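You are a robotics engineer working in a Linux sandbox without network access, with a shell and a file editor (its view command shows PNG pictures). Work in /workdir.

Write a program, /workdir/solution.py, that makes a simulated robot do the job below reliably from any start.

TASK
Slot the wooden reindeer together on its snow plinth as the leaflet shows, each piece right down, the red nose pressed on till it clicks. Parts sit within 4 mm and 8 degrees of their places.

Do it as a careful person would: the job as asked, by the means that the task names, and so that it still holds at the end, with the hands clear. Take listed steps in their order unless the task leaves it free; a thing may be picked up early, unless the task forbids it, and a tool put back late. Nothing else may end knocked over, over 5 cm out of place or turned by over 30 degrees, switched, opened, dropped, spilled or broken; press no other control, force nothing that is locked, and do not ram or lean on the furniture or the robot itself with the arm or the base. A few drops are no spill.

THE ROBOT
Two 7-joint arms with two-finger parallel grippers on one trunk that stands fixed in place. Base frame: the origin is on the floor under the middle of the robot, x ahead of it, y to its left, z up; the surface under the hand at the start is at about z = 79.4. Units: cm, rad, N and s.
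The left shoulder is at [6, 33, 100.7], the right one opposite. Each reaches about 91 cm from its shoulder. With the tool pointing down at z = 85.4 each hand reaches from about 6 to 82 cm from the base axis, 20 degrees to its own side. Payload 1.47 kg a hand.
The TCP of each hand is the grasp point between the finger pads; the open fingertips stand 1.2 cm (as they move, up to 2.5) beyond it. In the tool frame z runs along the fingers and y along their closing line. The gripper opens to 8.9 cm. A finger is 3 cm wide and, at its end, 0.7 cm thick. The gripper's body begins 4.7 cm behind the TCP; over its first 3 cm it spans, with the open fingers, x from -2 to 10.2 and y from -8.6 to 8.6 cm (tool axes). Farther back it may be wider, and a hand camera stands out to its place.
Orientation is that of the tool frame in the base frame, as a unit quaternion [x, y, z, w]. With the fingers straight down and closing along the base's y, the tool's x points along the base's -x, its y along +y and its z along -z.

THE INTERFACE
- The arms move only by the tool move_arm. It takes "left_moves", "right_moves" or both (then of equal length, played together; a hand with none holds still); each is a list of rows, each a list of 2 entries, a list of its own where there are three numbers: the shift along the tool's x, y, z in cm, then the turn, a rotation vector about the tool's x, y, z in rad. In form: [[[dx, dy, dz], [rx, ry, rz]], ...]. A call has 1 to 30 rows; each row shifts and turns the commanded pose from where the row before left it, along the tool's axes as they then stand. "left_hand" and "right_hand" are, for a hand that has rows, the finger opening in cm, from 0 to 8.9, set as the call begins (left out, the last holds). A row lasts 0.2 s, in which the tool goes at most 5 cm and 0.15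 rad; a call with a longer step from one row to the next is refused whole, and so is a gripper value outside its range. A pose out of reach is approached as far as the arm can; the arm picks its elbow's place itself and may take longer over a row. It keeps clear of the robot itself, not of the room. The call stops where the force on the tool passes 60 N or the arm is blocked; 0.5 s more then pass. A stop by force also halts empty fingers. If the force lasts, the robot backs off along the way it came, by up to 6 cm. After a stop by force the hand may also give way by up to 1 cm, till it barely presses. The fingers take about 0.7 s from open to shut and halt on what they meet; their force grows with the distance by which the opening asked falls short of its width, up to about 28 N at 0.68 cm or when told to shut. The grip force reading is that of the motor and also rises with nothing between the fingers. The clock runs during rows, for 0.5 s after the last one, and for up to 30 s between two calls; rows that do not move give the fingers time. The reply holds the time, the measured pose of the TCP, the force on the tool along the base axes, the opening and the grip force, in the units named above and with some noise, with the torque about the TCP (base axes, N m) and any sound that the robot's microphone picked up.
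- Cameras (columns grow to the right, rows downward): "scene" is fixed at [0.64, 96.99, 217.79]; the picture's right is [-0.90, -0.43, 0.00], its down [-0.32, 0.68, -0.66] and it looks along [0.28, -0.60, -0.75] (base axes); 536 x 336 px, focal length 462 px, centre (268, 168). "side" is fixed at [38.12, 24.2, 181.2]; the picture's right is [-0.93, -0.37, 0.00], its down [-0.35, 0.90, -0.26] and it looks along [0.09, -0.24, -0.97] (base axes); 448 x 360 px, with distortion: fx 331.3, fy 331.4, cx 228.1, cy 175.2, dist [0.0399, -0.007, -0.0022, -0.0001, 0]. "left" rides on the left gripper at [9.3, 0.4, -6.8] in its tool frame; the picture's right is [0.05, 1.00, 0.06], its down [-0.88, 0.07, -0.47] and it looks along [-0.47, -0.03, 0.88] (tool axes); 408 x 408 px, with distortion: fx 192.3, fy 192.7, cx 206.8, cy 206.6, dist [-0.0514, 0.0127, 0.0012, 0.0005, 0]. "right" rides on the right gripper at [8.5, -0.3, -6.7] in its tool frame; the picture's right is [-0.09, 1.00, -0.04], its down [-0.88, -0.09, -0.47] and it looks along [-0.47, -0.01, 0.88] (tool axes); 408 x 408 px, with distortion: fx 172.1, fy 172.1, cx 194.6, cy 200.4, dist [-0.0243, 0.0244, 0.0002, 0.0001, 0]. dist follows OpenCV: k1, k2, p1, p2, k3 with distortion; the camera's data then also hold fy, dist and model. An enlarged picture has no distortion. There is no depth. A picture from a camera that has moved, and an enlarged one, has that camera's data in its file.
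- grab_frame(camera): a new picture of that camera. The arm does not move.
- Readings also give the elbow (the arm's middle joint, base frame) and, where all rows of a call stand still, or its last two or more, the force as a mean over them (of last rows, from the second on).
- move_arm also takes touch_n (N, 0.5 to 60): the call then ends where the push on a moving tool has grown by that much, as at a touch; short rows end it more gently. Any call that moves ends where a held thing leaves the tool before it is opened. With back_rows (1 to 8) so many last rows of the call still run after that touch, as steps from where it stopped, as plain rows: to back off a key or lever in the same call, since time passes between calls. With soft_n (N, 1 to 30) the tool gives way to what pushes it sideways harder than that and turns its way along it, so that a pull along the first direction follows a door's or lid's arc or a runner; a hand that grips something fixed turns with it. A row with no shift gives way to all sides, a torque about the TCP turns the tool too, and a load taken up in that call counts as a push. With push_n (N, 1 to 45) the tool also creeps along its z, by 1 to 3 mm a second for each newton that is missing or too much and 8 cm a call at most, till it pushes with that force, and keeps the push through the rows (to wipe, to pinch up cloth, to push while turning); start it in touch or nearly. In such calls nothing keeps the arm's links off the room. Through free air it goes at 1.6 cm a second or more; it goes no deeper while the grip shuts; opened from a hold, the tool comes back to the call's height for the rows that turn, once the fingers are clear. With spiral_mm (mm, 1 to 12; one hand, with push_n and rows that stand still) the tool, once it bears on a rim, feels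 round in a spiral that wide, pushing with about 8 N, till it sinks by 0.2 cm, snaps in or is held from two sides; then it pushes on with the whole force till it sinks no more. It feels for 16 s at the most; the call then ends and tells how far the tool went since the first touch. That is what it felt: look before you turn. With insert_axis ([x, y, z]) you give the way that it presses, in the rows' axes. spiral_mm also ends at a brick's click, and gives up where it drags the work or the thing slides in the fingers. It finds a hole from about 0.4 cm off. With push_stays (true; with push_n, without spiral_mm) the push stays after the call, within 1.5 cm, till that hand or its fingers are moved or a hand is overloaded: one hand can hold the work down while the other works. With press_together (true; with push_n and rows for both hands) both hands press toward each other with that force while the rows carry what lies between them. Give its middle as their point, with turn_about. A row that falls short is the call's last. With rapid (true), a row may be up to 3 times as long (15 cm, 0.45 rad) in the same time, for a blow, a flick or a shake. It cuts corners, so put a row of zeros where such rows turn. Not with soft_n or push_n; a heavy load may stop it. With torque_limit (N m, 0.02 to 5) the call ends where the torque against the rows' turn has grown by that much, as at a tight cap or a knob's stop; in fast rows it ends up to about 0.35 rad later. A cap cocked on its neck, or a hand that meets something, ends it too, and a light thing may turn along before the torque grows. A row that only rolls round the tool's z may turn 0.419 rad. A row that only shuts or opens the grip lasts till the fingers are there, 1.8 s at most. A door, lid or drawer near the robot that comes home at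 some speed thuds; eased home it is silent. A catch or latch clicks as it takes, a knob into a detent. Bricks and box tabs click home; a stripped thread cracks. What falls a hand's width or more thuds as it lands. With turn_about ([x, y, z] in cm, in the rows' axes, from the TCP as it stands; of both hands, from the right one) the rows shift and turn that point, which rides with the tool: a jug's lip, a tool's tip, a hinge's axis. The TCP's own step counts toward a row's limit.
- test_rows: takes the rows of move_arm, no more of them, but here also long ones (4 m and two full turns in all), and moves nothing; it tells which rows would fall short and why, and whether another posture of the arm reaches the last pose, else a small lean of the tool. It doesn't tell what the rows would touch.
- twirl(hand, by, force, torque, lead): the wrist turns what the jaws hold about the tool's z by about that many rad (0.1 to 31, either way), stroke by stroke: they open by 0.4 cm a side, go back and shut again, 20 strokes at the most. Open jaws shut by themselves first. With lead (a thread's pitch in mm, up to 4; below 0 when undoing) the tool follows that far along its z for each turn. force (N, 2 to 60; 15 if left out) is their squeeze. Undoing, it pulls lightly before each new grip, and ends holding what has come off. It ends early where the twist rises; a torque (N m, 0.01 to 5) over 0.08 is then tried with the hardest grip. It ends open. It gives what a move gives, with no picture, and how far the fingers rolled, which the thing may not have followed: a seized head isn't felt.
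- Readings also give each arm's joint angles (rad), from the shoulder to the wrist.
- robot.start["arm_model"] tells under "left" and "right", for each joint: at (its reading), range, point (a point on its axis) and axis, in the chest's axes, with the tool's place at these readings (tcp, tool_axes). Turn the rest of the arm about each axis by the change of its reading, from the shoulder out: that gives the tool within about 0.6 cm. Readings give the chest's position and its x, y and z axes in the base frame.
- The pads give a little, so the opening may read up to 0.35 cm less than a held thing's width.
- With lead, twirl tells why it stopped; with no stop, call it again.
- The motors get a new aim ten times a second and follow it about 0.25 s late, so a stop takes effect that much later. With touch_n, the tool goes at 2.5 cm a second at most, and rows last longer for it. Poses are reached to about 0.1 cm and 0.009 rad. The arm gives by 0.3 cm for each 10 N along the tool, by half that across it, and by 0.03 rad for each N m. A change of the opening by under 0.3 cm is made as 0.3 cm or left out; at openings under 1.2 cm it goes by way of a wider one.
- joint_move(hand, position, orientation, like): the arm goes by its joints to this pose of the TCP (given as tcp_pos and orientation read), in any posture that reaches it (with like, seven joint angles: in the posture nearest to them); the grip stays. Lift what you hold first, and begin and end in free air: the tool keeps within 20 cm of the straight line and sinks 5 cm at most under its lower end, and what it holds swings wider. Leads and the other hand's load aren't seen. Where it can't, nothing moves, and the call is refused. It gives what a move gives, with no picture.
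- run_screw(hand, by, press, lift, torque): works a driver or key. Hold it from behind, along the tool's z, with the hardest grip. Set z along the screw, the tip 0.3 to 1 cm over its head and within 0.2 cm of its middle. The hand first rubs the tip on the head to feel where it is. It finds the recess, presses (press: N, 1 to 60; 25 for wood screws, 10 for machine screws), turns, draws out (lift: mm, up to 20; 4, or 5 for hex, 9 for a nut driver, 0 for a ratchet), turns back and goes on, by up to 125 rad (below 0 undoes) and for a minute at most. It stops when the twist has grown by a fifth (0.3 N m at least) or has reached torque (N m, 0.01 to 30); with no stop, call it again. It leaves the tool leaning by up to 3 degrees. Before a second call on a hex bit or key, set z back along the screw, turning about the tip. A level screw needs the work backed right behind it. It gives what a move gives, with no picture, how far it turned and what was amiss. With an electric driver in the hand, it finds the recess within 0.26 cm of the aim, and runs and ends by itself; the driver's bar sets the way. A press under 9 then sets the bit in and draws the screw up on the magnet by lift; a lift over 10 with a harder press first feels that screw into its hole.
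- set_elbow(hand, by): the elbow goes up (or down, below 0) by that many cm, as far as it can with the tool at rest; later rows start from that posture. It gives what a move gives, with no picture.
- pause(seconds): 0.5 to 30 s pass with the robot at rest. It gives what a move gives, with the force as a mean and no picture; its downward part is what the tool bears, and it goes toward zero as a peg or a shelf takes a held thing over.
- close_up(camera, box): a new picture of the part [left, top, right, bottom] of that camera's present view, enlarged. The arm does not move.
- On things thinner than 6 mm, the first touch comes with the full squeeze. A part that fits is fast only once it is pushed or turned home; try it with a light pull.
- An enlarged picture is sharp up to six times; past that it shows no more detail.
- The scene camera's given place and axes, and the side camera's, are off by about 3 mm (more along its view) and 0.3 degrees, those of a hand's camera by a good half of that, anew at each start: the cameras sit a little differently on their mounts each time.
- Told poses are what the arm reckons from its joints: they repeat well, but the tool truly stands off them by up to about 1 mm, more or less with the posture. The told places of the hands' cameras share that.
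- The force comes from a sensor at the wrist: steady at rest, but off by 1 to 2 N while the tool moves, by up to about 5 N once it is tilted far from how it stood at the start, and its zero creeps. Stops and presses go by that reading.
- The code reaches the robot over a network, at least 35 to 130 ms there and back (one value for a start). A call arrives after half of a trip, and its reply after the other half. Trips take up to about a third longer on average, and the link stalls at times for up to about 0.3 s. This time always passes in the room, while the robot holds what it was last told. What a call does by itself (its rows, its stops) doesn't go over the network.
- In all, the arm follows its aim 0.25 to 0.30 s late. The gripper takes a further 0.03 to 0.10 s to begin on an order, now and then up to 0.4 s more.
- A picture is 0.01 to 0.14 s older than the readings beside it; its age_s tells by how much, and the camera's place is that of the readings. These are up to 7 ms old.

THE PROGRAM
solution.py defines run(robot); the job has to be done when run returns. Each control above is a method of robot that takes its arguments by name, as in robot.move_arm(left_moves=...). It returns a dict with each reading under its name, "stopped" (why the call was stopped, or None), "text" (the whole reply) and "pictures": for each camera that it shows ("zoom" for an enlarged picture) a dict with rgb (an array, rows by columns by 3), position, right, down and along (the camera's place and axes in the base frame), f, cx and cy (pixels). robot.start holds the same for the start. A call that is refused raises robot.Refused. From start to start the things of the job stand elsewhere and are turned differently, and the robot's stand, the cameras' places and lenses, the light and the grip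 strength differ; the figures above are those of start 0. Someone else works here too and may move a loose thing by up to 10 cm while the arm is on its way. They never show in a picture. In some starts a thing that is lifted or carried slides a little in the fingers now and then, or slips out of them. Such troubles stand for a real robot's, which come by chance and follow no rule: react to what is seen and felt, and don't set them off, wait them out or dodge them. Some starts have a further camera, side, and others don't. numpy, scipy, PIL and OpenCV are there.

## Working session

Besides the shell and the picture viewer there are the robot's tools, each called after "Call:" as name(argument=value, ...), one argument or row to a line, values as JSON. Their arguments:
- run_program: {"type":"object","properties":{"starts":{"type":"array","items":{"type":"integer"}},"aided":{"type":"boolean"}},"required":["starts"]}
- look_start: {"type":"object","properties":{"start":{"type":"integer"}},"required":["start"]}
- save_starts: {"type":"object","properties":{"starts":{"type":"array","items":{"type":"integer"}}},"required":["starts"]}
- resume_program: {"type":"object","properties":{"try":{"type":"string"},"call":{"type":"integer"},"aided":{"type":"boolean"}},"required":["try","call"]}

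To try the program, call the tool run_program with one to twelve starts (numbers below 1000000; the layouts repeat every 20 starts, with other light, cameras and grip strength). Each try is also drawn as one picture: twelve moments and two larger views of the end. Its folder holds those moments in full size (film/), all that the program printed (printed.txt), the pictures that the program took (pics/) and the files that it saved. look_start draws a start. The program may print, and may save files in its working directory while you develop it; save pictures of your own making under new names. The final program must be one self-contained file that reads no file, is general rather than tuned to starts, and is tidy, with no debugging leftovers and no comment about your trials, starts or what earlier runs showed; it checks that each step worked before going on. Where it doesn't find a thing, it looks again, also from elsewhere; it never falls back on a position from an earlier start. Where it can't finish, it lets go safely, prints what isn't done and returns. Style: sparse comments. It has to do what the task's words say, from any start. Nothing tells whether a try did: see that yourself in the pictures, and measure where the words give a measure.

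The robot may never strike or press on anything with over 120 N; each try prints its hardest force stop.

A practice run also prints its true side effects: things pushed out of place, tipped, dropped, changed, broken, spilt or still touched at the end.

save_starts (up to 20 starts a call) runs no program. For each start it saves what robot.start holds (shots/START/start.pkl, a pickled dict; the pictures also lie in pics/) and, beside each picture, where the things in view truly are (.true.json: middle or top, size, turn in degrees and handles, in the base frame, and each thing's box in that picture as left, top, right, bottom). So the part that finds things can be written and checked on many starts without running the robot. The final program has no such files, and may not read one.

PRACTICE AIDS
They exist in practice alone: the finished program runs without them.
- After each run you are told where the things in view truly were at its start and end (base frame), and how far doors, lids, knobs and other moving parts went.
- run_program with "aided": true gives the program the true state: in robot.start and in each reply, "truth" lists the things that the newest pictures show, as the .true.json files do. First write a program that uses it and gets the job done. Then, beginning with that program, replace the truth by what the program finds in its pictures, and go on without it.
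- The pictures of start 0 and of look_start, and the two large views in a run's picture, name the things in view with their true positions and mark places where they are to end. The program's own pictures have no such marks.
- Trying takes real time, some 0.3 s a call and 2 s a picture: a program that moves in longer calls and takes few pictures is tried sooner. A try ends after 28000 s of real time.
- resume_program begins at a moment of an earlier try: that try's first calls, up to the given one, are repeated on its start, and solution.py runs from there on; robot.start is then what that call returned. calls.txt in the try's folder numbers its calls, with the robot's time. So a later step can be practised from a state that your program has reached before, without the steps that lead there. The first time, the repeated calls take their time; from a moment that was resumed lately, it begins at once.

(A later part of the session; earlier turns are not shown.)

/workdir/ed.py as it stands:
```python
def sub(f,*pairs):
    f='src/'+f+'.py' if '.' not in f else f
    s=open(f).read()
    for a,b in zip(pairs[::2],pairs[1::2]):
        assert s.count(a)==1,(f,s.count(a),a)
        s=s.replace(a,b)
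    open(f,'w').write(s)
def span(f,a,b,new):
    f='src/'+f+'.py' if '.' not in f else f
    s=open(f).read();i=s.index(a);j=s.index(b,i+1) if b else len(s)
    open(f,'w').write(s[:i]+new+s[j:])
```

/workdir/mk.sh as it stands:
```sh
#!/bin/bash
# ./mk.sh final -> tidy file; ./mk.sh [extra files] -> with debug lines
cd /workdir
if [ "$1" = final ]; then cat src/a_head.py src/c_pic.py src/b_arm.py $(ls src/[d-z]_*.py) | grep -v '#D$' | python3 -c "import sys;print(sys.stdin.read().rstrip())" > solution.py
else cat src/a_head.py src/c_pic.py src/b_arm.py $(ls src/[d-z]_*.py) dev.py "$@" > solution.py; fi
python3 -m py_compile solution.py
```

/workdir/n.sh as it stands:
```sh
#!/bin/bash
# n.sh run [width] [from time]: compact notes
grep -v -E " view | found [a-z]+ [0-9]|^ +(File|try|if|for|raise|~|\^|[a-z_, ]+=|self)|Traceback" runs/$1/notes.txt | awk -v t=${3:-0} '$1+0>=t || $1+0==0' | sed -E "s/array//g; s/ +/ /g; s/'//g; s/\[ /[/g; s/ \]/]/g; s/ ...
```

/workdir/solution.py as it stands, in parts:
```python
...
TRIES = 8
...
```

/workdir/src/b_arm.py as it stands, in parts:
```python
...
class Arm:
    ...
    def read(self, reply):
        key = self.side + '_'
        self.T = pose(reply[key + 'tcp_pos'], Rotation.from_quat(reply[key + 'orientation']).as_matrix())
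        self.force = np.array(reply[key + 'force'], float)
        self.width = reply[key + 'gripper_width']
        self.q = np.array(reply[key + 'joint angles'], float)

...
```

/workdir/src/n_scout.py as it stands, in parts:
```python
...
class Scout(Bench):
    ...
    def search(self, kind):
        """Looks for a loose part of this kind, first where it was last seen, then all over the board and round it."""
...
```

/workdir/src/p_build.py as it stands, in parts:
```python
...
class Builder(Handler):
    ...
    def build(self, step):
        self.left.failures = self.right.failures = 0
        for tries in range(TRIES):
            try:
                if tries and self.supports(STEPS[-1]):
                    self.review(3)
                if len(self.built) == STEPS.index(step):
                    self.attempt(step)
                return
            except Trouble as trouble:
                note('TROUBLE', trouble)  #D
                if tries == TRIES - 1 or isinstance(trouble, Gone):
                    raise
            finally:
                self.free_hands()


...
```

Call:
run_program(
  starts=[229,249,217,237,214,220,212,225,210,211,213,215],
  aided=true,
)

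```text
start 229: the program ran to its end; ended at 1037 s after 662 calls; force stops 0; side effects: none; picture: runs/049_start229/film.png
truly, at the start (base frame, cm): pair of legs middle [61.2, 32.5, 85.7], turned 105.0 degrees; pair of legs middle [65.3, 23.6, 85.7], turned -15.0 degrees; reindeer rib middle [51.2, 30.8, 82.7], turned 95.0 degrees; reindeer rib middle [56.4, 19.4, 82.7], turned 104.0 degrees; red saddle middle [46.7, 22.7, 83.0], turned 103.0 degrees; white tail middle [54.6, -20.4, 82.6], turned 104.0 degrees; pair of ears middle [59.4, -33.3, 81.6], turned 110.0 degrees; pair of antlers middle [66.4, -26.3, 84.6], turned 102.0 degrees; reindeer body middle [77.3, -24.0, 85.7], turned -76.0 degrees; red nose middle [53.3, -14.5, 80.7], turned -75.0 degrees; reindeer board middle [60.9, -1.4, 80.0], turned -76.0 degrees; snow plinth middle [65.3, 0.8, 80.7], turned -76.0 degrees
truly, at the end (base frame, cm): pair of legs middle [64.1, 6.1, 86.3], turned -166.0 degrees; pair of legs middle [66.7, -4.6, 86.3], turned 14.0 degrees; reindeer rib middle [66.1, -2.0, 91.6], turned 14.0 degrees; reindeer rib middle [64.8, 3.4, 91.6], turned -166.0 degrees; red saddle middle [65.4, 0.7, 91.9], turned -166.0 degrees; white tail middle [63.6, 8.1, 93.6], turned 14.0 degrees; pair of ears middle [67.2, -6.6, 99.3], turned -166.0 degrees; pair of antlers middle [67.8, -9.0, 102.1], turned -166.0 degrees; reindeer body middle [66.2, -2.3, 94.1], turned -76.0 degrees; red nose middle [68.9, -13.2, 99.6], turned 21.0 degrees
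The reindeer is built.

start 249: the program ran to its end; ended at 665 s after 454 calls; force stops 0; side effects: none; picture: runs/049_start249/film.png
truly, at the start (base frame, cm): pair of legs middle [61.2, 32.5, 85.7], turned 105.0 degrees; pair of legs middle [65.3, 23.5, 85.7], turned -15.0 degrees; reindeer rib middle [51.3, 30.8, 82.7], turned 95.0 degrees; reindeer rib middle [56.4, 19.3, 82.7], turned 104.0 degrees; red saddle middle [46.7, 22.7, 83.0], turned 103.0 degrees; white tail middle [54.6, -20.4, 82.6], turned 104.0 degrees; pair of ears middle [59.4, -33.3, 81.6], turned 110.0 degrees; pair of antlers middle [66.4, -26.3, 84.6], turned 102.0 degrees; reindeer body middle [77.3, -24.0, 85.7], turned -76.0 degrees; red nose middle [53.3, -14.5, 80.7], turned -75.0 degrees; reindeer board middle [60.9, -1.4, 80.0], turned -76.0 degrees; snow plinth middle [65.3, 0.7, 80.7], turned -76.0 degrees
truly, at the end (base frame, cm): pair of legs middle [64.1, 6.1, 86.3], turned -166.0 degrees; pair of legs middle [66.7, -4.6, 86.3], turned 14.0 degrees; reindeer rib middle [64.8, 3.4, 91.6], turned 14.0 degrees; reindeer rib middle [66.1, -2.0, 91.6], turned -166.0 degrees; red saddle middle [65.4, 0.7, 91.9], turned 14.0 degrees; white tail middle [63.6, 8.1, 93.6], turned 14.0 degrees; pair of ears middle [67.2, -6.6, 99.3], turned -166.0 degrees; pair of antlers middle [67.8, -9.0, 102.2], turned -166.0 degrees; reindeer body middle [66.2, -2.3, 94.1], turned -76.0 degrees; red nose middle [68.9, -13.2, 99.6], turned 44.0 degrees
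The reindeer is built.

start 217: the program ran to its end; ended at 682 s after 459 calls; force stops 0; side effects: none; picture: runs/049_start217/film.png
truly, at the start (base frame, cm): pair of legs middle [80.0, 32.5, 85.4], turned 12.0 degrees; pair of legs middle [78.0, 22.5, 85.4], turned 163.0 degrees; reindeer rib middle [70.3, 35.4, 82.3], turned 76.0 degrees; reindeer rib middle [67.3, 23.3, 82.3], turned 76.0 degrees; red saddle middle [59.3, 31.7, 82.6], turned 76.0 degrees; white tail middle [48.1, -10.3, 82.2], turned 76.0 degrees; pair of ears middle [43.2, -23.3, 81.1], turned 86.0 degrees; pair of antlers middle [55.7, -20.7, 84.3], turned 76.0 degrees; reindeer body middle [68.5, -22.9, 85.3], turned -105.0 degrees; red nose middle [50.6, -2.9, 80.2], turned -159.0 degrees; reindeer board middle [62.0, 3.3, 79.6], turned -104.0 degrees; snow plinth middle [66.8, 3.3, 80.2], turned -104.0 degrees
truly, at the end (base frame, cm): pair of legs middle [68.1, 8.5, 86.0], turned -14.0 degrees; pair of legs middle [65.5, -2.0, 86.0], turned 166.0 degrees; reindeer rib middle [67.4, 5.8, 91.3], turned 167.0 degrees; reindeer rib middle [66.2, 0.6, 91.3], turned 166.0 degrees; red saddle middle [66.8, 3.2, 91.6], turned -14.0 degrees; white tail middle [68.6, 10.5, 93.3], turned 167.0 degrees; pair of ears middle [65.1, -3.9, 99.2], turned 166.0 degrees; pair of antlers middle [64.5, -6.2, 102.1], turned 166.0 degrees; reindeer body middle [66.1, 0.3, 93.9], turned -104.0 degrees; red nose middle [63.5, -10.3, 99.5], turned -160.0 degrees; brass candle cup middle [61.5, -50.5, 80.9], turned -84.0 degrees; brass candle cup middle [61.1, -61.5, 80.9], turned -64.0 degrees
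The reindeer is built.

start 237: the program ran to its end; ended at 663 s after 417 calls; force stops 0; side effects: none; picture: runs/049_start237/film.png
truly, at the start (base frame, cm): pair of legs middle [80.0, 32.5, 85.4], turned 12.0 degrees; pair of legs middle [78.0, 22.5, 85.4], turned 163.0 degrees; reindeer rib middle [70.3, 35.4, 82.3], turned 76.0 degrees; reindeer rib middle [67.3, 23.3, 82.3], turned 76.0 degrees; red saddle middle [59.3, 31.7, 82.6], turned 76.0 degrees; white tail middle [48.1, -10.3, 82.2], turned 76.0 degrees; pair of ears middle [43.2, -23.3, 81.1], turned 86.0 degrees; pair of antlers middle [55.7, -20.7, 84.3], turned 76.0 degrees; reindeer body middle [68.5, -22.9, 85.3], turned -105.0 degrees; red nose middle [50.6, -2.9, 80.2], turned -159.0 degrees; reindeer board middle [62.0, 3.3, 79.6], turned -104.0 degrees; snow plinth middle [66.8, 3.3, 80.2], turned -104.0 degrees
truly, at the end (base frame, cm): pair of legs middle [68.0, 8.5, 86.0], turned -13.0 degrees; pair of legs middle [65.5, -2.0, 86.0], turned 166.0 degrees; reindeer rib middle [67.4, 5.8, 91.3], turned 167.0 degrees; reindeer rib middle [66.2, 0.6, 91.3], turned 167.0 degrees; red saddle middle [66.7, 3.2, 91.6], turned -13.0 degrees; white tail middle [68.5, 10.5, 93.3], turned 167.0 degrees; pair of ears middle [65.1, -3.9, 99.1], turned 167.0 degrees; pair of antlers middle [64.5, -6.2, 102.0], turned 167.0 degrees; reindeer body middle [66.1, 0.3, 93.9], turned -103.0 degrees; red nose middle [63.5, -10.4, 99.5], turned -159.0 degrees; brass candle cup middle [61.5, -50.5, 80.9], turned -84.0 degrees; brass candle cup middle [61.1, -61.5, 80.9], turned -64.0 degrees
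The reindeer is built.

start 214: the program ran to its end; ended at 608 s after 417 calls; force stops 0; side effects: none; picture: runs/049_start214/film.png
truly, at the start (base frame, cm): pair of legs middle [72.4, 28.9, 87.2], turned 15.0 degrees; pair of legs middle [70.5, 17.1, 87.2], turned -171.0 degrees; reindeer rib middle [62.7, 31.5, 84.2], turned 83.0 degrees; reindeer rib middle [61.3, 19.4, 84.2], turned 83.0 degrees; red saddle middle [52.4, 26.6, 84.5], turned 83.0 degrees; white tail middle [46.4, -15.9, 84.1], turned 83.0 degrees; pair of ears middle [47.7, -29.6, 83.1], turned 77.0 degrees; pair of antlers middle [55.1, -25.1, 86.1], turned 83.0 degrees; reindeer body middle [65.7, -26.7, 87.1], turned -97.0 degrees; red nose middle [41.5, -10.1, 81.4], turned -57.0 degrees; reindeer board middle [58.5, -0.9, 81.6], turned -97.0 degrees; snow plinth middle [63.2, -0.4, 82.3], turned -97.0 degrees
truly, at the end (base frame, cm): pair of legs middle [63.8, 4.9, 87.8], turned -6.0 degrees; pair of legs middle [62.6, -5.7, 87.8], turned 174.0 degrees; reindeer rib middle [63.5, 2.2, 92.9], turned 174.0 degrees; reindeer rib middle [63.0, -3.1, 92.9], turned 174.0 degrees; red saddle middle [63.2, -0.4, 93.1], turned -7.0 degrees; white tail middle [64.1, 6.9, 94.8], turned -6.0 degrees; pair of ears middle [62.4, -7.6, 100.4], turned -6.0 degrees; pair of antlers middle [62.2, -10.0, 103.2], turned 174.0 degrees; reindeer body middle [62.9, -3.4, 95.4], turned -96.0 degrees; red nose middle [61.7, -14.1, 100.7], turned 32.0 degrees
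The reindeer is built.

start 220: the program ran to its end; ended at 629 s after 423 calls; force stops 0; side effects: none; picture: runs/049_start220/film.png
truly, at the start (base frame, cm): pair of legs middle [70.1, 26.9, 86.0], turned 29.0 degrees; pair of legs middle [68.8, 15.9, 86.0], turned 82.0 degrees; reindeer rib middle [58.4, 29.7, 83.1], turned -115.0 degrees; reindeer rib middle [58.9, 17.3, 83.1], turned 82.0 degrees; red saddle middle [49.9, 24.9, 83.4], turned 82.0 degrees; white tail middle [44.3, -18.8, 83.0], turned 92.0 degrees; pair of ears middle [40.6, -33.3, 82.0], turned 82.0 degrees; pair of antlers middle [51.4, -28.4, 85.0], turned 81.0 degrees; reindeer body middle [62.2, -30.3, 86.0], turned -98.0 degrees; red nose middle [43.0, -12.9, 81.1], turned -136.0 degrees; reindeer board middle [55.4, -3.5, 80.5], turned -98.0 degrees; snow plinth middle [60.3, -3.1, 81.1], turned -98.0 degrees
truly, at the end (base frame, cm): pair of legs middle [61.1, 2.3, 86.6], turned -8.0 degrees; pair of legs middle [59.5, -8.5, 86.6], turned -8.0 degrees; reindeer rib middle [60.6, -0.4, 91.7], turned 172.0 degrees; reindeer rib middle [59.9, -5.8, 91.7], turned 172.0 degrees; red saddle middle [60.3, -3.1, 92.0], turned 172.0 degrees; white tail middle [61.3, 4.4, 93.7], turned 172.0 degrees; pair of ears middle [59.2, -10.5, 99.3], turned 172.0 degrees; pair of antlers middle [58.9, -12.9, 102.1], turned -8.0 degrees; reindeer body middle [59.8, -6.2, 94.2], turned -98.0 degrees; red nose middle [58.2, -17.1, 99.6], turned -136.0 degrees; brass candle cup middle [61.3, -52.3, 81.8], turned -105.0 degrees
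The reindeer is built.

start 212: the program ran to its end; ended at 648 s after 439 calls; force stops 0; side effects: none; picture: runs/049_start212/film.png
truly, at the start (base frame, cm): pair of legs middle [58.2, 13.1, 86.5], turned -167.0 degrees; pair of legs middle [57.2, 3.6, 86.5], turned 21.0 degrees; reindeer rib middle [49.4, 16.1, 83.5], turned 81.0 degrees; reindeer rib middle [45.0, 4.8, 83.5], turned 75.0 degrees; red saddle middle [37.0, 11.4, 83.8], turned 71.0 degrees; white tail middle [29.0, -30.3, 83.4], turned 86.0 degrees; pair of ears middle [31.0, -42.9, 82.4], turned 76.0 degrees; pair of antlers middle [37.2, -38.8, 85.4], turned 91.0 degrees; reindeer body middle [50.0, -41.6, 86.4], turned -99.0 degrees; red nose middle [26.3, -33.7, 81.5], turned -22.0 degrees; snow plinth middle [48.5, -15.5, 81.5], turned -99.0 degrees; reindeer board middle [43.9, -15.7, 80.9], turned -99.0 degrees
truly, at the end (base frame, cm): pair of legs middle [49.4, -10.3, 87.0], turned 171.0 degrees; pair of legs middle [47.7, -20.7, 87.0], turned -9.0 degrees; reindeer rib middle [48.9, -12.9, 92.2], turned -9.0 degrees; reindeer rib middle [48.1, -18.1, 92.2], turned 171.0 degrees; red saddle middle [48.5, -15.5, 92.5], turned -9.0 degrees; white tail middle [49.7, -8.3, 94.2], turned 171.0 degrees; pair of ears middle [47.4, -22.6, 99.8], turned -9.0 degrees; pair of antlers middle [47.0, -24.9, 102.6], turned 171.0 degrees; reindeer body middle [48.1, -18.4, 94.7], turned -99.0 degrees; red nose middle [46.4, -29.0, 100.1], turned -67.0 degrees; reindeer board middle [43.9, -15.8, 80.9], turned -99.0 degrees; snow plinth middle [48.5, -15.5, 81.5], turned -99.0 degrees
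The reindeer is built.

start 225: the program ran to its end; ended at 581 s after 413 calls; force stops 0; side effects: none; picture: runs/049_start225/film.png
truly, at the start (base frame, cm): pair of legs middle [54.5, 25.0, 88.5], turned -98.0 degrees; pair of legs middle [52.8, 12.6, 88.5], turned 132.0 degrees; reindeer rib middle [43.8, 26.8, 85.5], turned 81.0 degrees; reindeer rib middle [41.7, 15.9, 85.5], turned 81.0 degrees; red saddle middle [35.6, 22.0, 85.8], turned 81.0 degrees; white tail middle [28.7, -17.8, 85.4], turned 81.0 degrees; pair of ears middle [26.7, -31.1, 84.4], turned 81.0 degrees; pair of antlers middle [38.6, -25.3, 87.4], turned 98.0 degrees; reindeer body middle [46.5, -28.6, 88.4], turned -99.0 degrees; red nose middle [25.3, -12.8, 83.5], turned -179.0 degrees; snow plinth middle [44.9, -3.7, 83.5], turned -99.0 degrees; reindeer board middle [40.4, -4.0, 82.8], turned -99.0 degrees; reindeer leaflet middle [69.4, -4.4, 95.3], turned -90.0 degrees
truly, at the end (base frame, cm): pair of legs middle [45.7, 1.2, 89.1], turned -9.0 degrees; pair of legs middle [44.1, -8.6, 89.1], turned 171.0 degrees; reindeer rib middle [45.3, -1.2, 94.3], turned 171.0 degrees; reindeer rib middle [44.5, -6.2, 94.3], turned 171.0 degrees; red saddle middle [44.9, -3.7, 94.6], turned 172.0 degrees; white tail middle [45.9, 3.1, 96.2], turned 171.0 degrees; pair of ears middle [43.9, -10.5, 101.9], turned 171.0 degrees; pair of antlers middle [43.5, -12.7, 104.8], turned 171.0 degrees; reindeer body middle [44.5, -6.5, 96.8], turned -99.0 degrees; red nose middle [42.9, -16.5, 102.3], turned -178.0 degrees; brass candle cup middle [50.4, -60.4, 84.2], turned -140.0 degrees; brass candle cup middle [56.7, -59.8, 84.2], turned -128.0 degrees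; snow plinth middle [44.9, -3.7, 83.5], turned -99.0 degrees; reindeer board middle [40.5, -4.0, 82.8], turned -98.0 degrees; beeswax candle middle [64.1, -58.5, 86.9], turned -99.0 degrees
The reindeer is built.

start 210: the program ran to its end; ended at 577 s after 404 calls; force stops 0; side effects: none; picture: runs/049_start210/film.png
truly, at the start (base frame, cm): pair of legs middle [55.7, 19.8, 79.4], turned 31.0 degrees; pair of legs middle [55.5, 11.0, 79.4], turned 3.0 degrees; reindeer rib middle [46.6, 20.4, 76.7], turned 90.0 degrees; reindeer rib middle [44.4, 9.9, 76.7], turned 98.0 degrees; red saddle middle [37.6, 14.7, 76.9], turned 90.0 degrees; white tail middle [36.7, -25.0, 76.6], turned 90.0 degrees; pair of ears middle [38.3, -38.1, 75.6], turned 83.0 degrees; pair of antlers middle [43.4, -32.3, 78.4], turned 93.0 degrees; reindeer body middle [55.6, -32.9, 79.4], turned -90.0 degrees; red nose middle [37.5, -19.0, 74.8], turned -90.0 degrees; reindeer board middle [46.2, -9.9, 74.2], turned -90.0 degrees; snow plinth middle [50.4, -8.9, 74.8], turned -90.0 degrees
truly, at the end (base frame, cm): pair of legs middle [50.4, -4.0, 80.0], turned 0.0 degrees; pair of legs middle [50.4, -13.9, 80.0], turned 0.0 degrees; reindeer rib middle [50.4, -6.5, 84.8], turned -180.0 degrees; reindeer rib middle [50.4, -11.5, 84.8], turned -180.0 degrees; red saddle middle [50.4, -9.0, 85.0], turned 1.0 degrees; white tail middle [50.4, -2.1, 86.6], turned 0.0 degrees; pair of ears middle [50.4, -15.7, 91.8], turned 0.0 degrees; pair of antlers middle [50.5, -17.9, 94.4], turned -180.0 degrees; reindeer body middle [50.4, -11.8, 87.1], turned -90.0 degrees; red nose middle [50.5, -21.8, 92.1], turned -90.0 degrees; reindeer board middle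 [46.2, -9.9, 74.2], turned -90.0 degrees; snow plinth middle [50.4, -9.0, 74.8], turned -90.0 degrees; brass candle cup middle [56.7, -65.3, 75.6], turned -136.0 degrees
The reindeer is built.

start 211: the program ran to its end; ended at 608 s after 426 calls; force stops 0; side effects: none; picture: runs/049_start211/film.png
truly, at the start (base frame, cm): pair of legs middle [49.7, 26.4, 80.4], turned 163.0 degrees; pair of legs middle [51.9, 13.4, 80.4], turned -138.0 degrees; reindeer rib middle [41.9, 23.4, 77.7], turned 97.0 degrees; reindeer rib middle [45.1, 11.5, 77.7], turned 105.0 degrees; red saddle middle [32.4, 18.0, 78.0], turned 103.0 degrees; white tail middle [38.0, -20.1, 77.6], turned 97.0 degrees; pair of ears middle [40.6, -30.3, 76.7], turned 106.0 degrees; pair of antlers middle [45.9, -27.6, 79.4], turned 97.0 degrees; reindeer body middle [54.5, -24.0, 80.3], turned -86.0 degrees; red nose middle [34.8, -15.4, 75.9], turned 178.0 degrees; snow plinth middle [48.9, -3.5, 75.9], turned -83.0 degrees; reindeer board middle [45.0, -4.8, 75.3], turned -83.0 degrees
truly, at the end (base frame, cm): pair of legs middle [48.4, 1.1, 80.9], turned -173.0 degrees; pair of legs middle [49.6, -8.1, 80.9], turned -173.0 degrees; reindeer rib middle [48.7, -1.3, 85.5], turned -172.0 degrees; reindeer rib middle [49.3, -5.8, 85.5], turned -173.0 degrees; red saddle middle [49.0, -3.6, 85.8], turned -173.0 degrees; white tail middle [48.2, 2.8, 87.3], turned 7.0 degrees; pair of ears middle [49.8, -9.8, 92.3], turned -173.0 degrees; pair of antlers middle [50.0, -11.8, 94.8], turned 7.0 degrees; reindeer body middle [49.3, -6.1, 87.8], turned -83.0 degrees; red nose middle [50.5, -15.4, 92.6], turned 176.0 degrees; brass candle cup middle [64.2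, -53.5, 76.6], turned -34.0 degrees; reindeer board middle [45.0, -4.9, 75.3], turned -83.0 degrees; snow plinth middle [49.0, -3.5, 75.9], turned -83.0 degrees
The reindeer is built.

start 213: the program ran to its end; ended at 782 s after 470 calls; force stops 0; side effects: none; picture: runs/049_start213/film.png
truly, at the start (base frame, cm): pair of legs middle [61.2, 28.0, 82.9], turned -176.0 degrees; pair of legs middle [62.1, 19.2, 82.9], turned -153.0 degrees; reindeer rib middle [53.5, 29.1, 79.9], turned 96.0 degrees; reindeer rib middle [53.1, 17.2, 79.9], turned 96.0 degrees; red saddle middle [43.2, 22.1, 80.2], turned 96.0 degrees; white tail middle [46.4, -19.2, 79.8], turned 96.0 degrees; pair of ears middle [45.4, -33.5, 78.7], turned 101.0 degrees; pair of antlers middle [54.4, -25.3, 81.8], turned 109.0 degrees; reindeer body middle [66.8, -25.4, 82.8], turned -84.0 degrees; red nose middle [48.5, -3.8, 77.9], turned 6.0 degrees; reindeer board middle [54.6, -2.5, 77.2], turned -84.0 degrees; snow plinth middle [58.9, -1.1, 77.9], turned -84.0 degrees
truly, at the end (base frame, cm): pair of legs middle [59.4, -6.2, 83.5], turned -174.0 degrees; pair of legs middle [58.5, 4.0, 83.5], turned 6.0 degrees; reindeer rib middle [58.7, 1.5, 88.7], turned 6.0 degrees; reindeer rib middle [59.2, -3.6, 88.7], turned -174.0 degrees; red saddle middle [59.0, -1.1, 89.0], turned -174.0 degrees; white tail middle [58.3, 6.0, 90.7], turned 6.0 degrees; pair of ears middle [59.7, -8.0, 96.4], turned -174.0 degrees; pair of antlers middle [59.9, -10.3, 99.3], turned -174.0 degrees; reindeer body middle [59.2, -4.0, 91.3], turned -84.0 degrees; red nose middle [60.3, -14.3, 96.8], turned 5.0 degrees
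The reindeer is built.

start 215: the program ran to its end; ended at 584 s after 404 calls; force stops 0; side effects: none; picture: runs/049_start215/film.png
truly, at the start (base frame, cm): pair of legs middle [64.1, 28.7, 82.1], turned -167.0 degrees; pair of legs middle [63.2, 15.7, 82.1], turned -91.0 degrees; reindeer rib middle [51.5, 27.7, 79.1], turned 79.0 degrees; reindeer rib middle [52.1, 15.6, 79.1], turned 86.0 degrees; red saddle middle [45.9, 21.6, 79.4], turned 90.0 degrees; white tail middle [42.5, -19.7, 79.0], turned 89.0 degrees; pair of ears middle [40.6, -33.1, 78.0], turned 86.0 degrees; pair of antlers middle [50.3, -28.7, 81.0], turned 86.0 degrees; reindeer body middle [60.6, -27.7, 82.1], turned -92.0 degrees; red nose middle [48.5, -18.4, 77.1], turned -163.0 degrees; reindeer board middle [52.8, -4.0, 76.5], turned -91.0 degrees; snow plinth middle [57.3, -3.1, 77.1], turned -91.0 degrees; reindeer leaflet middle [79.6, -4.8, 89.2], turned -92.0 degrees
truly, at the end (base frame, cm): pair of legs middle [57.4, 2.1, 82.7], turned 179.0 degrees; pair of legs middle [57.3, -8.3, 82.7], turned -1.0 degrees; reindeer rib middle [57.4, -0.5, 87.9], turned -1.0 degrees; reindeer rib middle [57.3, -5.7, 87.9], turned -1.0 degrees; red saddle middle [57.4, -3.1, 88.2], turned 179.0 degrees; white tail middle [57.5, 4.1, 89.8], turned -1.0 degrees; pair of ears middle [57.2, -10.1, 95.5], turned -1.0 degrees; pair of antlers middle [57.2, -12.5, 98.3], turned -1.0 degrees; reindeer body middle [57.3, -6.0, 90.4], turned -91.0 degrees; red nose middle [57.1, -16.5, 95.8], turned -149.0 degrees; brass candle cup middle [64.8, -58.3, 77.9], turned -73.0 degrees
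The reindeer is built.
```

```bash
cd /workdir && cat ev.sh; ./ev.sh '049*' 170 | grep -v -E "heard: snap|END" | head -90
```

```text
#!/bin/bash
# ev.sh run: notable events only
for d in runs/$1; do r=${d#runs/}; echo "== $r"; ./n.sh $r ${2:-150} ${3:-0} | grep -E "END|sweep|search|PLINTH|LOST|TROUBLE|FOUND [^n]|refind|thud|passing|take |blocked|force on|passed|put down|failed|NO VIEW|short|refused|roll |Error|piece .* #[0-9]+ \.[0-5]" | grep -v " test "; done
== 049_start210
== 049_start211
== 049_start212
 98.8 travel failed right [-2.9 1.32 2.51 3.04 .04 .7 2.48] [2.72 .31 2.81 2.78 -2.05 -.92 -2.05]
 160.5 travel failed right [-1.62 1.47 2.58 2.29 -.77 1.92 -2.59] [-2.45 .63 2.32 2.77 -2.37 -.3 -1.34]
== 049_start213
 114.4 ! left move_arm [.2 .5 -.1] heard: thud | row 7 left hand: the held thing left the tool; the commanded pose is now the measured one
 114.4 LOST legs slipped out of the fingers [-7. 2.89 21.77]
 114.4 TROUBLE the legs slipped out of the fingers
 122.6 FOUND legs .95 [-11.92 11.42 2.65] y [1. -.04 .01] z [.04 .98 -.21] true [.05 .13 .06] 102
 122.6 search legs [-19.07 4.93 -9.08 14.] #15 cpu 54 s 293 MB
 192.9 passing 2.53 2
 239.2 take right tip [. 0 8.23] [. 0 -1.] [-2.67 -12.7 12.79] [-.07 -.7 -.71]
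 582.0 sweep left -4.08 [-.03 1.07 1.61 .98 -1.18 1.86 -2.04] [.15 .69 .76 1.04 -.46 1.56 -2.26]
== 049_start214
 467.4 refused it found no way there; nothing moved
 517.0 refused it found no way there; nothing moved
== 049_start215
== 049_start217
 267.3 refused it found no way there; nothing moved
 455.0 NO VIEW right
 479.4 ! left move_arm [.5 -.2 .1] heard: thud | row 5 left hand: the held thing left the tool; the commanded pose is now the measured one
 479.4 LOST tail slipped out of the fingers [10.39 -10.37 22.37]
 479.4 TROUBLE the tail slipped out of the fingers
 519.1 FOUND tail .92 [14.01 -12.88 2.89] y [-.22 .98 -.] z [0 0 1.] true [.03 .03 .13] 0
 519.1 search tail [-1.95 22.05 -22.03 1.97] #78 cpu 88 s 299 MB
 519.1 NO VIEW right
 631.7 refused it found no way there; nothing moved
== 049_start220
 192.6 refused it found no way there; nothing moved
 418.6 sweep left -2.51 [-.01 1.03 1.53 .99 -1.1 1.82 -2.26] [.18 .68 .76 1.04 -.45 1.55 -2.48]
== 049_start225
 452.2 NO VIEW right
== 049_start229
 263.2 sweep right -3.88 [-.6 1.33 1.76 1.04 -.61 1.47 -1.19] [-.37 .77 .68 1.05 .47 1.43 -1.68]
 264.3 sweep right -1.53 [-.62 1.3 1.78 1.06 -.59 1.44 -1.16] [-.39 .73 .71 1.06 .48 1.41 -1.65]
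 367.0 ! left move_arm [.1 .5 -.1] heard: thud | row 9 left hand: the held thing left the tool; the commanded pose is now the measured one
 367.0 LOST rib slipped out of the fingers [-20.02 -4.13 26.77]
 367.0 TROUBLE the rib slipped out of the fingers
 387.9 search rib [-30.87 -6.87 -15.89 8.11] #55 cpu 67 s 303 MB
 415.9 search rib [-36 -14 -16 9] #61 cpu 75 s 303 MB
 438.9 FOUND rib .94 [2.74 -20.5 .07] y [-.01 -.27 .96] z [.93 .35 .1] true [-.03 .01 .01] 84
 438.9 search rib [-14 14 -22 8] #67 cpu 79 s 303 MB
 496.0 passing 3.05 1
 535.0 take left tip [-2.33 0 1.95] [. 0 -1.] [-4.45 -14.77 16.54] [-.06 .78 -.62]
 623.3 sweep left -2.45 [-.1 1.08 1.61 .99 -1.23 1.74 -1.94] [.1 .69 .75 1.05 -.48 1.43 -2.16]
 773.9 ! right move_arm [.1 .3 .] heard: thud | row 5 right hand: the held thing left the tool; the commanded pose is now the measured one
 773.9 LOST antlers slipped out of the fingers [20.42 -3.44 29.95]
 773.9 TROUBLE the antlers slipped out of the fingers
 800.9 FOUND antlers .84 [13.87 -.67 1.35] y [.22 -.03 .98] z [-.97 .05 .22] true [-.04 .04 .09] 77
 800.9 search antlers [7.24 31.24 -15.24 8.76] #119 cpu 115 s 303 MB
 800.9 passing 3.97 4
 836.4 take left tip [4.08 0 5.33] [.72 0 -.7] [-5.58 -11.97 16.27] [-.05 .86 -.51]
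 852.4 TROUBLE the antlers could not be taken over
 852.4 put down antlers [-.37 .92 -.15] [-.21 .52 -.83]
 898.5 FOUND antlers .96 [-3.12 -12.97 .26] y [0 -.01 1.] z [-.99 -.15 -.] true [.01 .07 .1] 90
 898.5 search antlers [-15.17 8.83 -24.37 -.37] #129 cpu 123 s 303 MB
 898.5 passing 3.58 2
 907.7 LOST antlers has been moved [-3.12 -12.97 .32]
 907.7 TROUBLE the antlers has been moved
 925.9 FOUND antlers .96 [-9.91 -12.51 .23] y [. -.01 1.] z [-.98 -.19 .] true [.07 -.01 .08] 90
 925.9 search antlers [-14.94 9.06 -24.22 -.22] #137 cpu 137 s 303 MB
 925.9 passing 3.36 3
 960.0 take right tip [2.3 0 6.3] [-.25 0 -.97] [-4.51 -13.46 15.21] [-.08 -.66 -.75]
== 049_start237
 288.3 refused it found no way there; nothing moved
 492.5 NO VIEW right
 605.3 refused it found no way there; nothing moved
== 049_start249
 287.7 sweep right -4.13 [-.57 1.42 1.9 1.02 -.77 1.53 -1.14] [-.37 .77 .68 1.05 .47 1.42 -1.68]
 288.9 sweep right -1.73 [-.58 1.38 1.92 1.03 -.76 1.51 -1.11] [-.39 .73 .71 1.07 .48 1.4 -1.65]
```

```bash
cd /workdir && ./n.sh 049_start229 210 800 | head -24; grep -c "NO VIEW" runs/04[0-2]*/notes.txt | grep -v ":0"; grep -c "travel failed" runs/04[0-2]*/notes.txt | grep -v ":0"; ./n.sh 049_start225 170 450 | head -14
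```

```text
 800.9 confirm antlers #118 .84 [615] [-.06 .02 .01 -.21 .05 -.22]
 800.9 FOUND antlers .84 [13.87 -.67 1.35] y [.22 -.03 .98] z [-.97 .05 .22] true [-.04 .04 .09] 77
 800.9 search antlers [7.24 31.24 -15.24 8.76] #119 cpu 115 s 303 MB
 800.9 passing 3.97 4
 800.9 pick antlers right edges 2.2 tip [.01 .64 2.95] [-1. 0 .] [. -.73 .68] z [-.14 .81 -.56]
 818.5 confirm antlers #120 .91 [478] [-.04 .01 -.16 .02 .08 -.01]
 824.7 grip 3.17 3.19 [.4 0 .7] [.03 .01 -.45]
 826.1 crowded right
 836.4 take left tip [4.08 0 5.33] [.72 0 -.7] [-5.58 -11.97 16.27] [-.05 .86 -.51]
 842.4 piece antlers #121 .85 [-.01 -.06 .08 .15 .17 -.4] 0 [191 .86 466 .85] true [0  0  .08] 86
 844.2 piece antlers #122 .85 [0 -.03 .02 -.08 -.03 -.02] 0 [153 .88 474 .84] true [.  .02 .06] 86
 849.8 ! left move_arm [.1 .8 .] row 23 left hand: touch
 849.8 grip 2.57 .64 [.1 .8 .] [.13 1.35 .76]
 852.4 TROUBLE the antlers could not be taken over
 852.4 put down antlers [-.37 .92 -.15] [-.21 .52 -.83]
 860.6 ! right move_arm [.1 .3 -.1] row 11 right hand: touch
 863.9 crowded left
 884.7 support #123 [192 .99 141 .98] [[-.02 -.03 0  0  0  -.26]] [-.08 -.04 -.03]
 884.7 piece legs #124 1.0 [0 0 . .42 .03 .21] 0 [243 .99 200 1.0] true [.01 .01 .19] 0
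 884.7 SEATED front legs .02 .03 .34
 884.7 support #125 [118 .99 272 .99] [[0  0  0  0  0  -.07]] [-.1 0 -.03]
 884.7 piece legs #126 .99 [.02 .02 -.01 .26 -.11 -.05] 0 [193 .99 208 .99] true [-.04 .06 .18] 0
 884.7 SEATED hind legs .01 .02 .22
 884.7 support #127 [158 .99 211 .99 232 .99 186 .97] [[.01 .01 -.02 .43 .02 .23] [-.01 -.01 .01 .27 -.03 .]] [-.06 -.06 -.03]
runs/040_start145/notes.txt:1
runs/041_start147/notes.txt:1
runs/041_start148/notes.txt:1
runs/041_start154/notes.txt:1
runs/041_start157/notes.txt:1
runs/042_start163/notes.txt:2
runs/042_start165/notes.txt:1
runs/042_start177/notes.txt:1
runs/040_start142/notes.txt:1
runs/040_start144/notes.txt:1
runs/041_start152/notes.txt:1
runs/042_start172/notes.txt:1
 452.2 support #70 [126 .9 114 .86] [[.02 .01 -.04 -.7  -.05 -.32]] [.05 -.02 .09]
 452.2 piece tail #71 .95 [.04 .02 .04 -.09 -.28 .19] 0 [65 .95 111 .95] true [.02 .02 .1] 0
 452.2 SEATED tail .01 -.07 .9
 452.2 NO VIEW right
 452.2 pick ears left faces 1.36 tip [-2.33 0 1.63] [. -1. .] [. 0 -1.] z [. 0 -1.]
 452.2 crowded left
 485.2 confirm ears #72 .97 [98] [-.08 .07 0 .06 -.03 -.]
 489.1 grip .55 .58 [.1 -.3 -.1] [.05 -.01 .02]
 490.4 confirm plinth #73 .0 [] [. 0 0 . 0 -.]
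 500.8 support #74 [228 .97 212 .92] [[0  .03 .02 .06 -.06 .18]] [.01 0 .01]
 500.8 piece ears #75 .94 [.08 -.02 -.03 0 -.61 -.] 0 [51 .94 111 .95] true [-.02 0  .03] 0
 502.7 support #76 [239 .95 209 .91] [[.01 -.03 .04 .08 -.07 .04]] [-.01 .02 .02]
 502.7 piece ears #77 .93 [-.07 .01 0 0 -.1 -.] 0 [56 .86 118 .96] true [-.07 .06 .05] 1
 510.1 ! left move_arm [-.1 -.2 .4] row 8 left hand: touch
```

```bash
cd /workdir && python3 - <<'E'
import glob,re
for f in sorted(glob.glob('runs/*/notes.txt')):
    L=open(f).read().split('\n');tg=0
    for i,l in enumerate(L):
        w=l.split()
        if len(w)>1 and w[1]=='grip': tg=float(w[0])
        if 'LOST' in l and 'slipped' in l:
            kind=w[2];nxt=next((m for m in L[i+1:] if re.search('(FOUND|found) '+kind,m)),None)
            g=lambda s:' '.join('%.0f'%float(x) for x in re.search(r'\[([^]]*)\]',s).group(1).split()) if s and '[' in s else None
            print(f.split('/')[1],kind,'dt %.0f'%(float(w[0])-tg),g(l),'->',g(nxt))
E
```

```text
034_start0 legs dt 5 -17 2 13 -> -14 0 1
034_start1 nose dt 4 5 -13 21 -> 5 -12 1
034_start1 nose dt 5 -3 -13 16 -> None
035_start34 nose dt 7 -7 -12 6 -> None
036_start1 nose dt 2 5 -13 4 -> 6 -14 1
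036_start120 legs dt 5 -12 2 13 -> None
036_start125 nose dt 6 13 -5 23 -> 19 -5 1
036_start126 legs dt 5 -12 1 13 -> -12 -1 2
036_start20 nose dt 6 14 -2 22 -> 11 -8 1
036_start20 nose dt 5 -0 -10 22 -> -3 -12 1
036_start34 body dt 1 26 6 8 -> 26 6 6
036_start34 body dt 3 26 6 18 -> 26 6 6
038_start125 rib dt 8 -16 -4 19 -> -14 1 0
038_start128 nose dt 4 3 -18 23 -> -28 -6 1
038_start137 antlers dt 4 26 -5 28 -> 23 -5 4
038_start34 rib dt 9 -14 -2 19 -> -15 -7 1
039_start128 saddle dt 5 -15 -8 20 -> -44 -16 2
039_start128 saddle dt 5 -32 -11 20 -> None
039_start136 legs dt 3 -20 6 21 -> -21 5 6
039_start138 rib dt 10 -11 -1 18 -> -6 -7 1
039_start139 rib dt 6 -22 -5 19 -> -29 1 0
039_start143 legs dt 6 5 0 18 -> 10 -1 2
040_start149 nose dt 6 13 -11 23 -> 10 -19 1
040_start149 saddle dt 8 -17 -10 20 -> -15 -10 0
041_start156 rib dt 6 -12 -1 20 -> -26 -1 0
042_start158 rib dt 6 -13 -2 23 -> -12 -7 0
042_start166 rib dt 6 -9 -1 18 -> -17 -8 0
045_start209 rib dt 5 -18 -5 24 -> -26 -8 0
045_start209 rib dt 6 -9 -13 11 -> -11 -15 0
048_start209 antlers dt 3 27 -5 16 -> 24 -5 4
049_start213 legs dt 6 -7 3 22 -> -12 11 3
049_start217 tail dt 6 10 -10 22 -> 14 -13 3
049_start229 rib dt 4 -20 -4 27 -> 3 -20 0
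049_start229 antlers dt 6 20 -3 30 -> 14 -1 1
```

```bash
cd /workdir && cat > e1.py <<'E'
from ed import *
sub('src/p_build.py','''                if tries == TRIES - 1 or isinstance(trouble, Gone):
                    raise
''','''                if tries == TRIES - 1 or isinstance(trouble, Gone):
                    raise
                print('Trying again: %s.' % trouble)
''')
E
python3 e1.py && ./mk.sh final && cp solution.py final_v2.py && wc -l solution.py && awk 'length>120' solution.py | wc -l && grep -n -E "#D|note\(|shot\(|open\(|NOW|keep\(" solution.py; python3 -m pyflakes solution.py 2>&1 | head
```

```text
2266 solution.py
0
python3.13: No module named pyflakes
```

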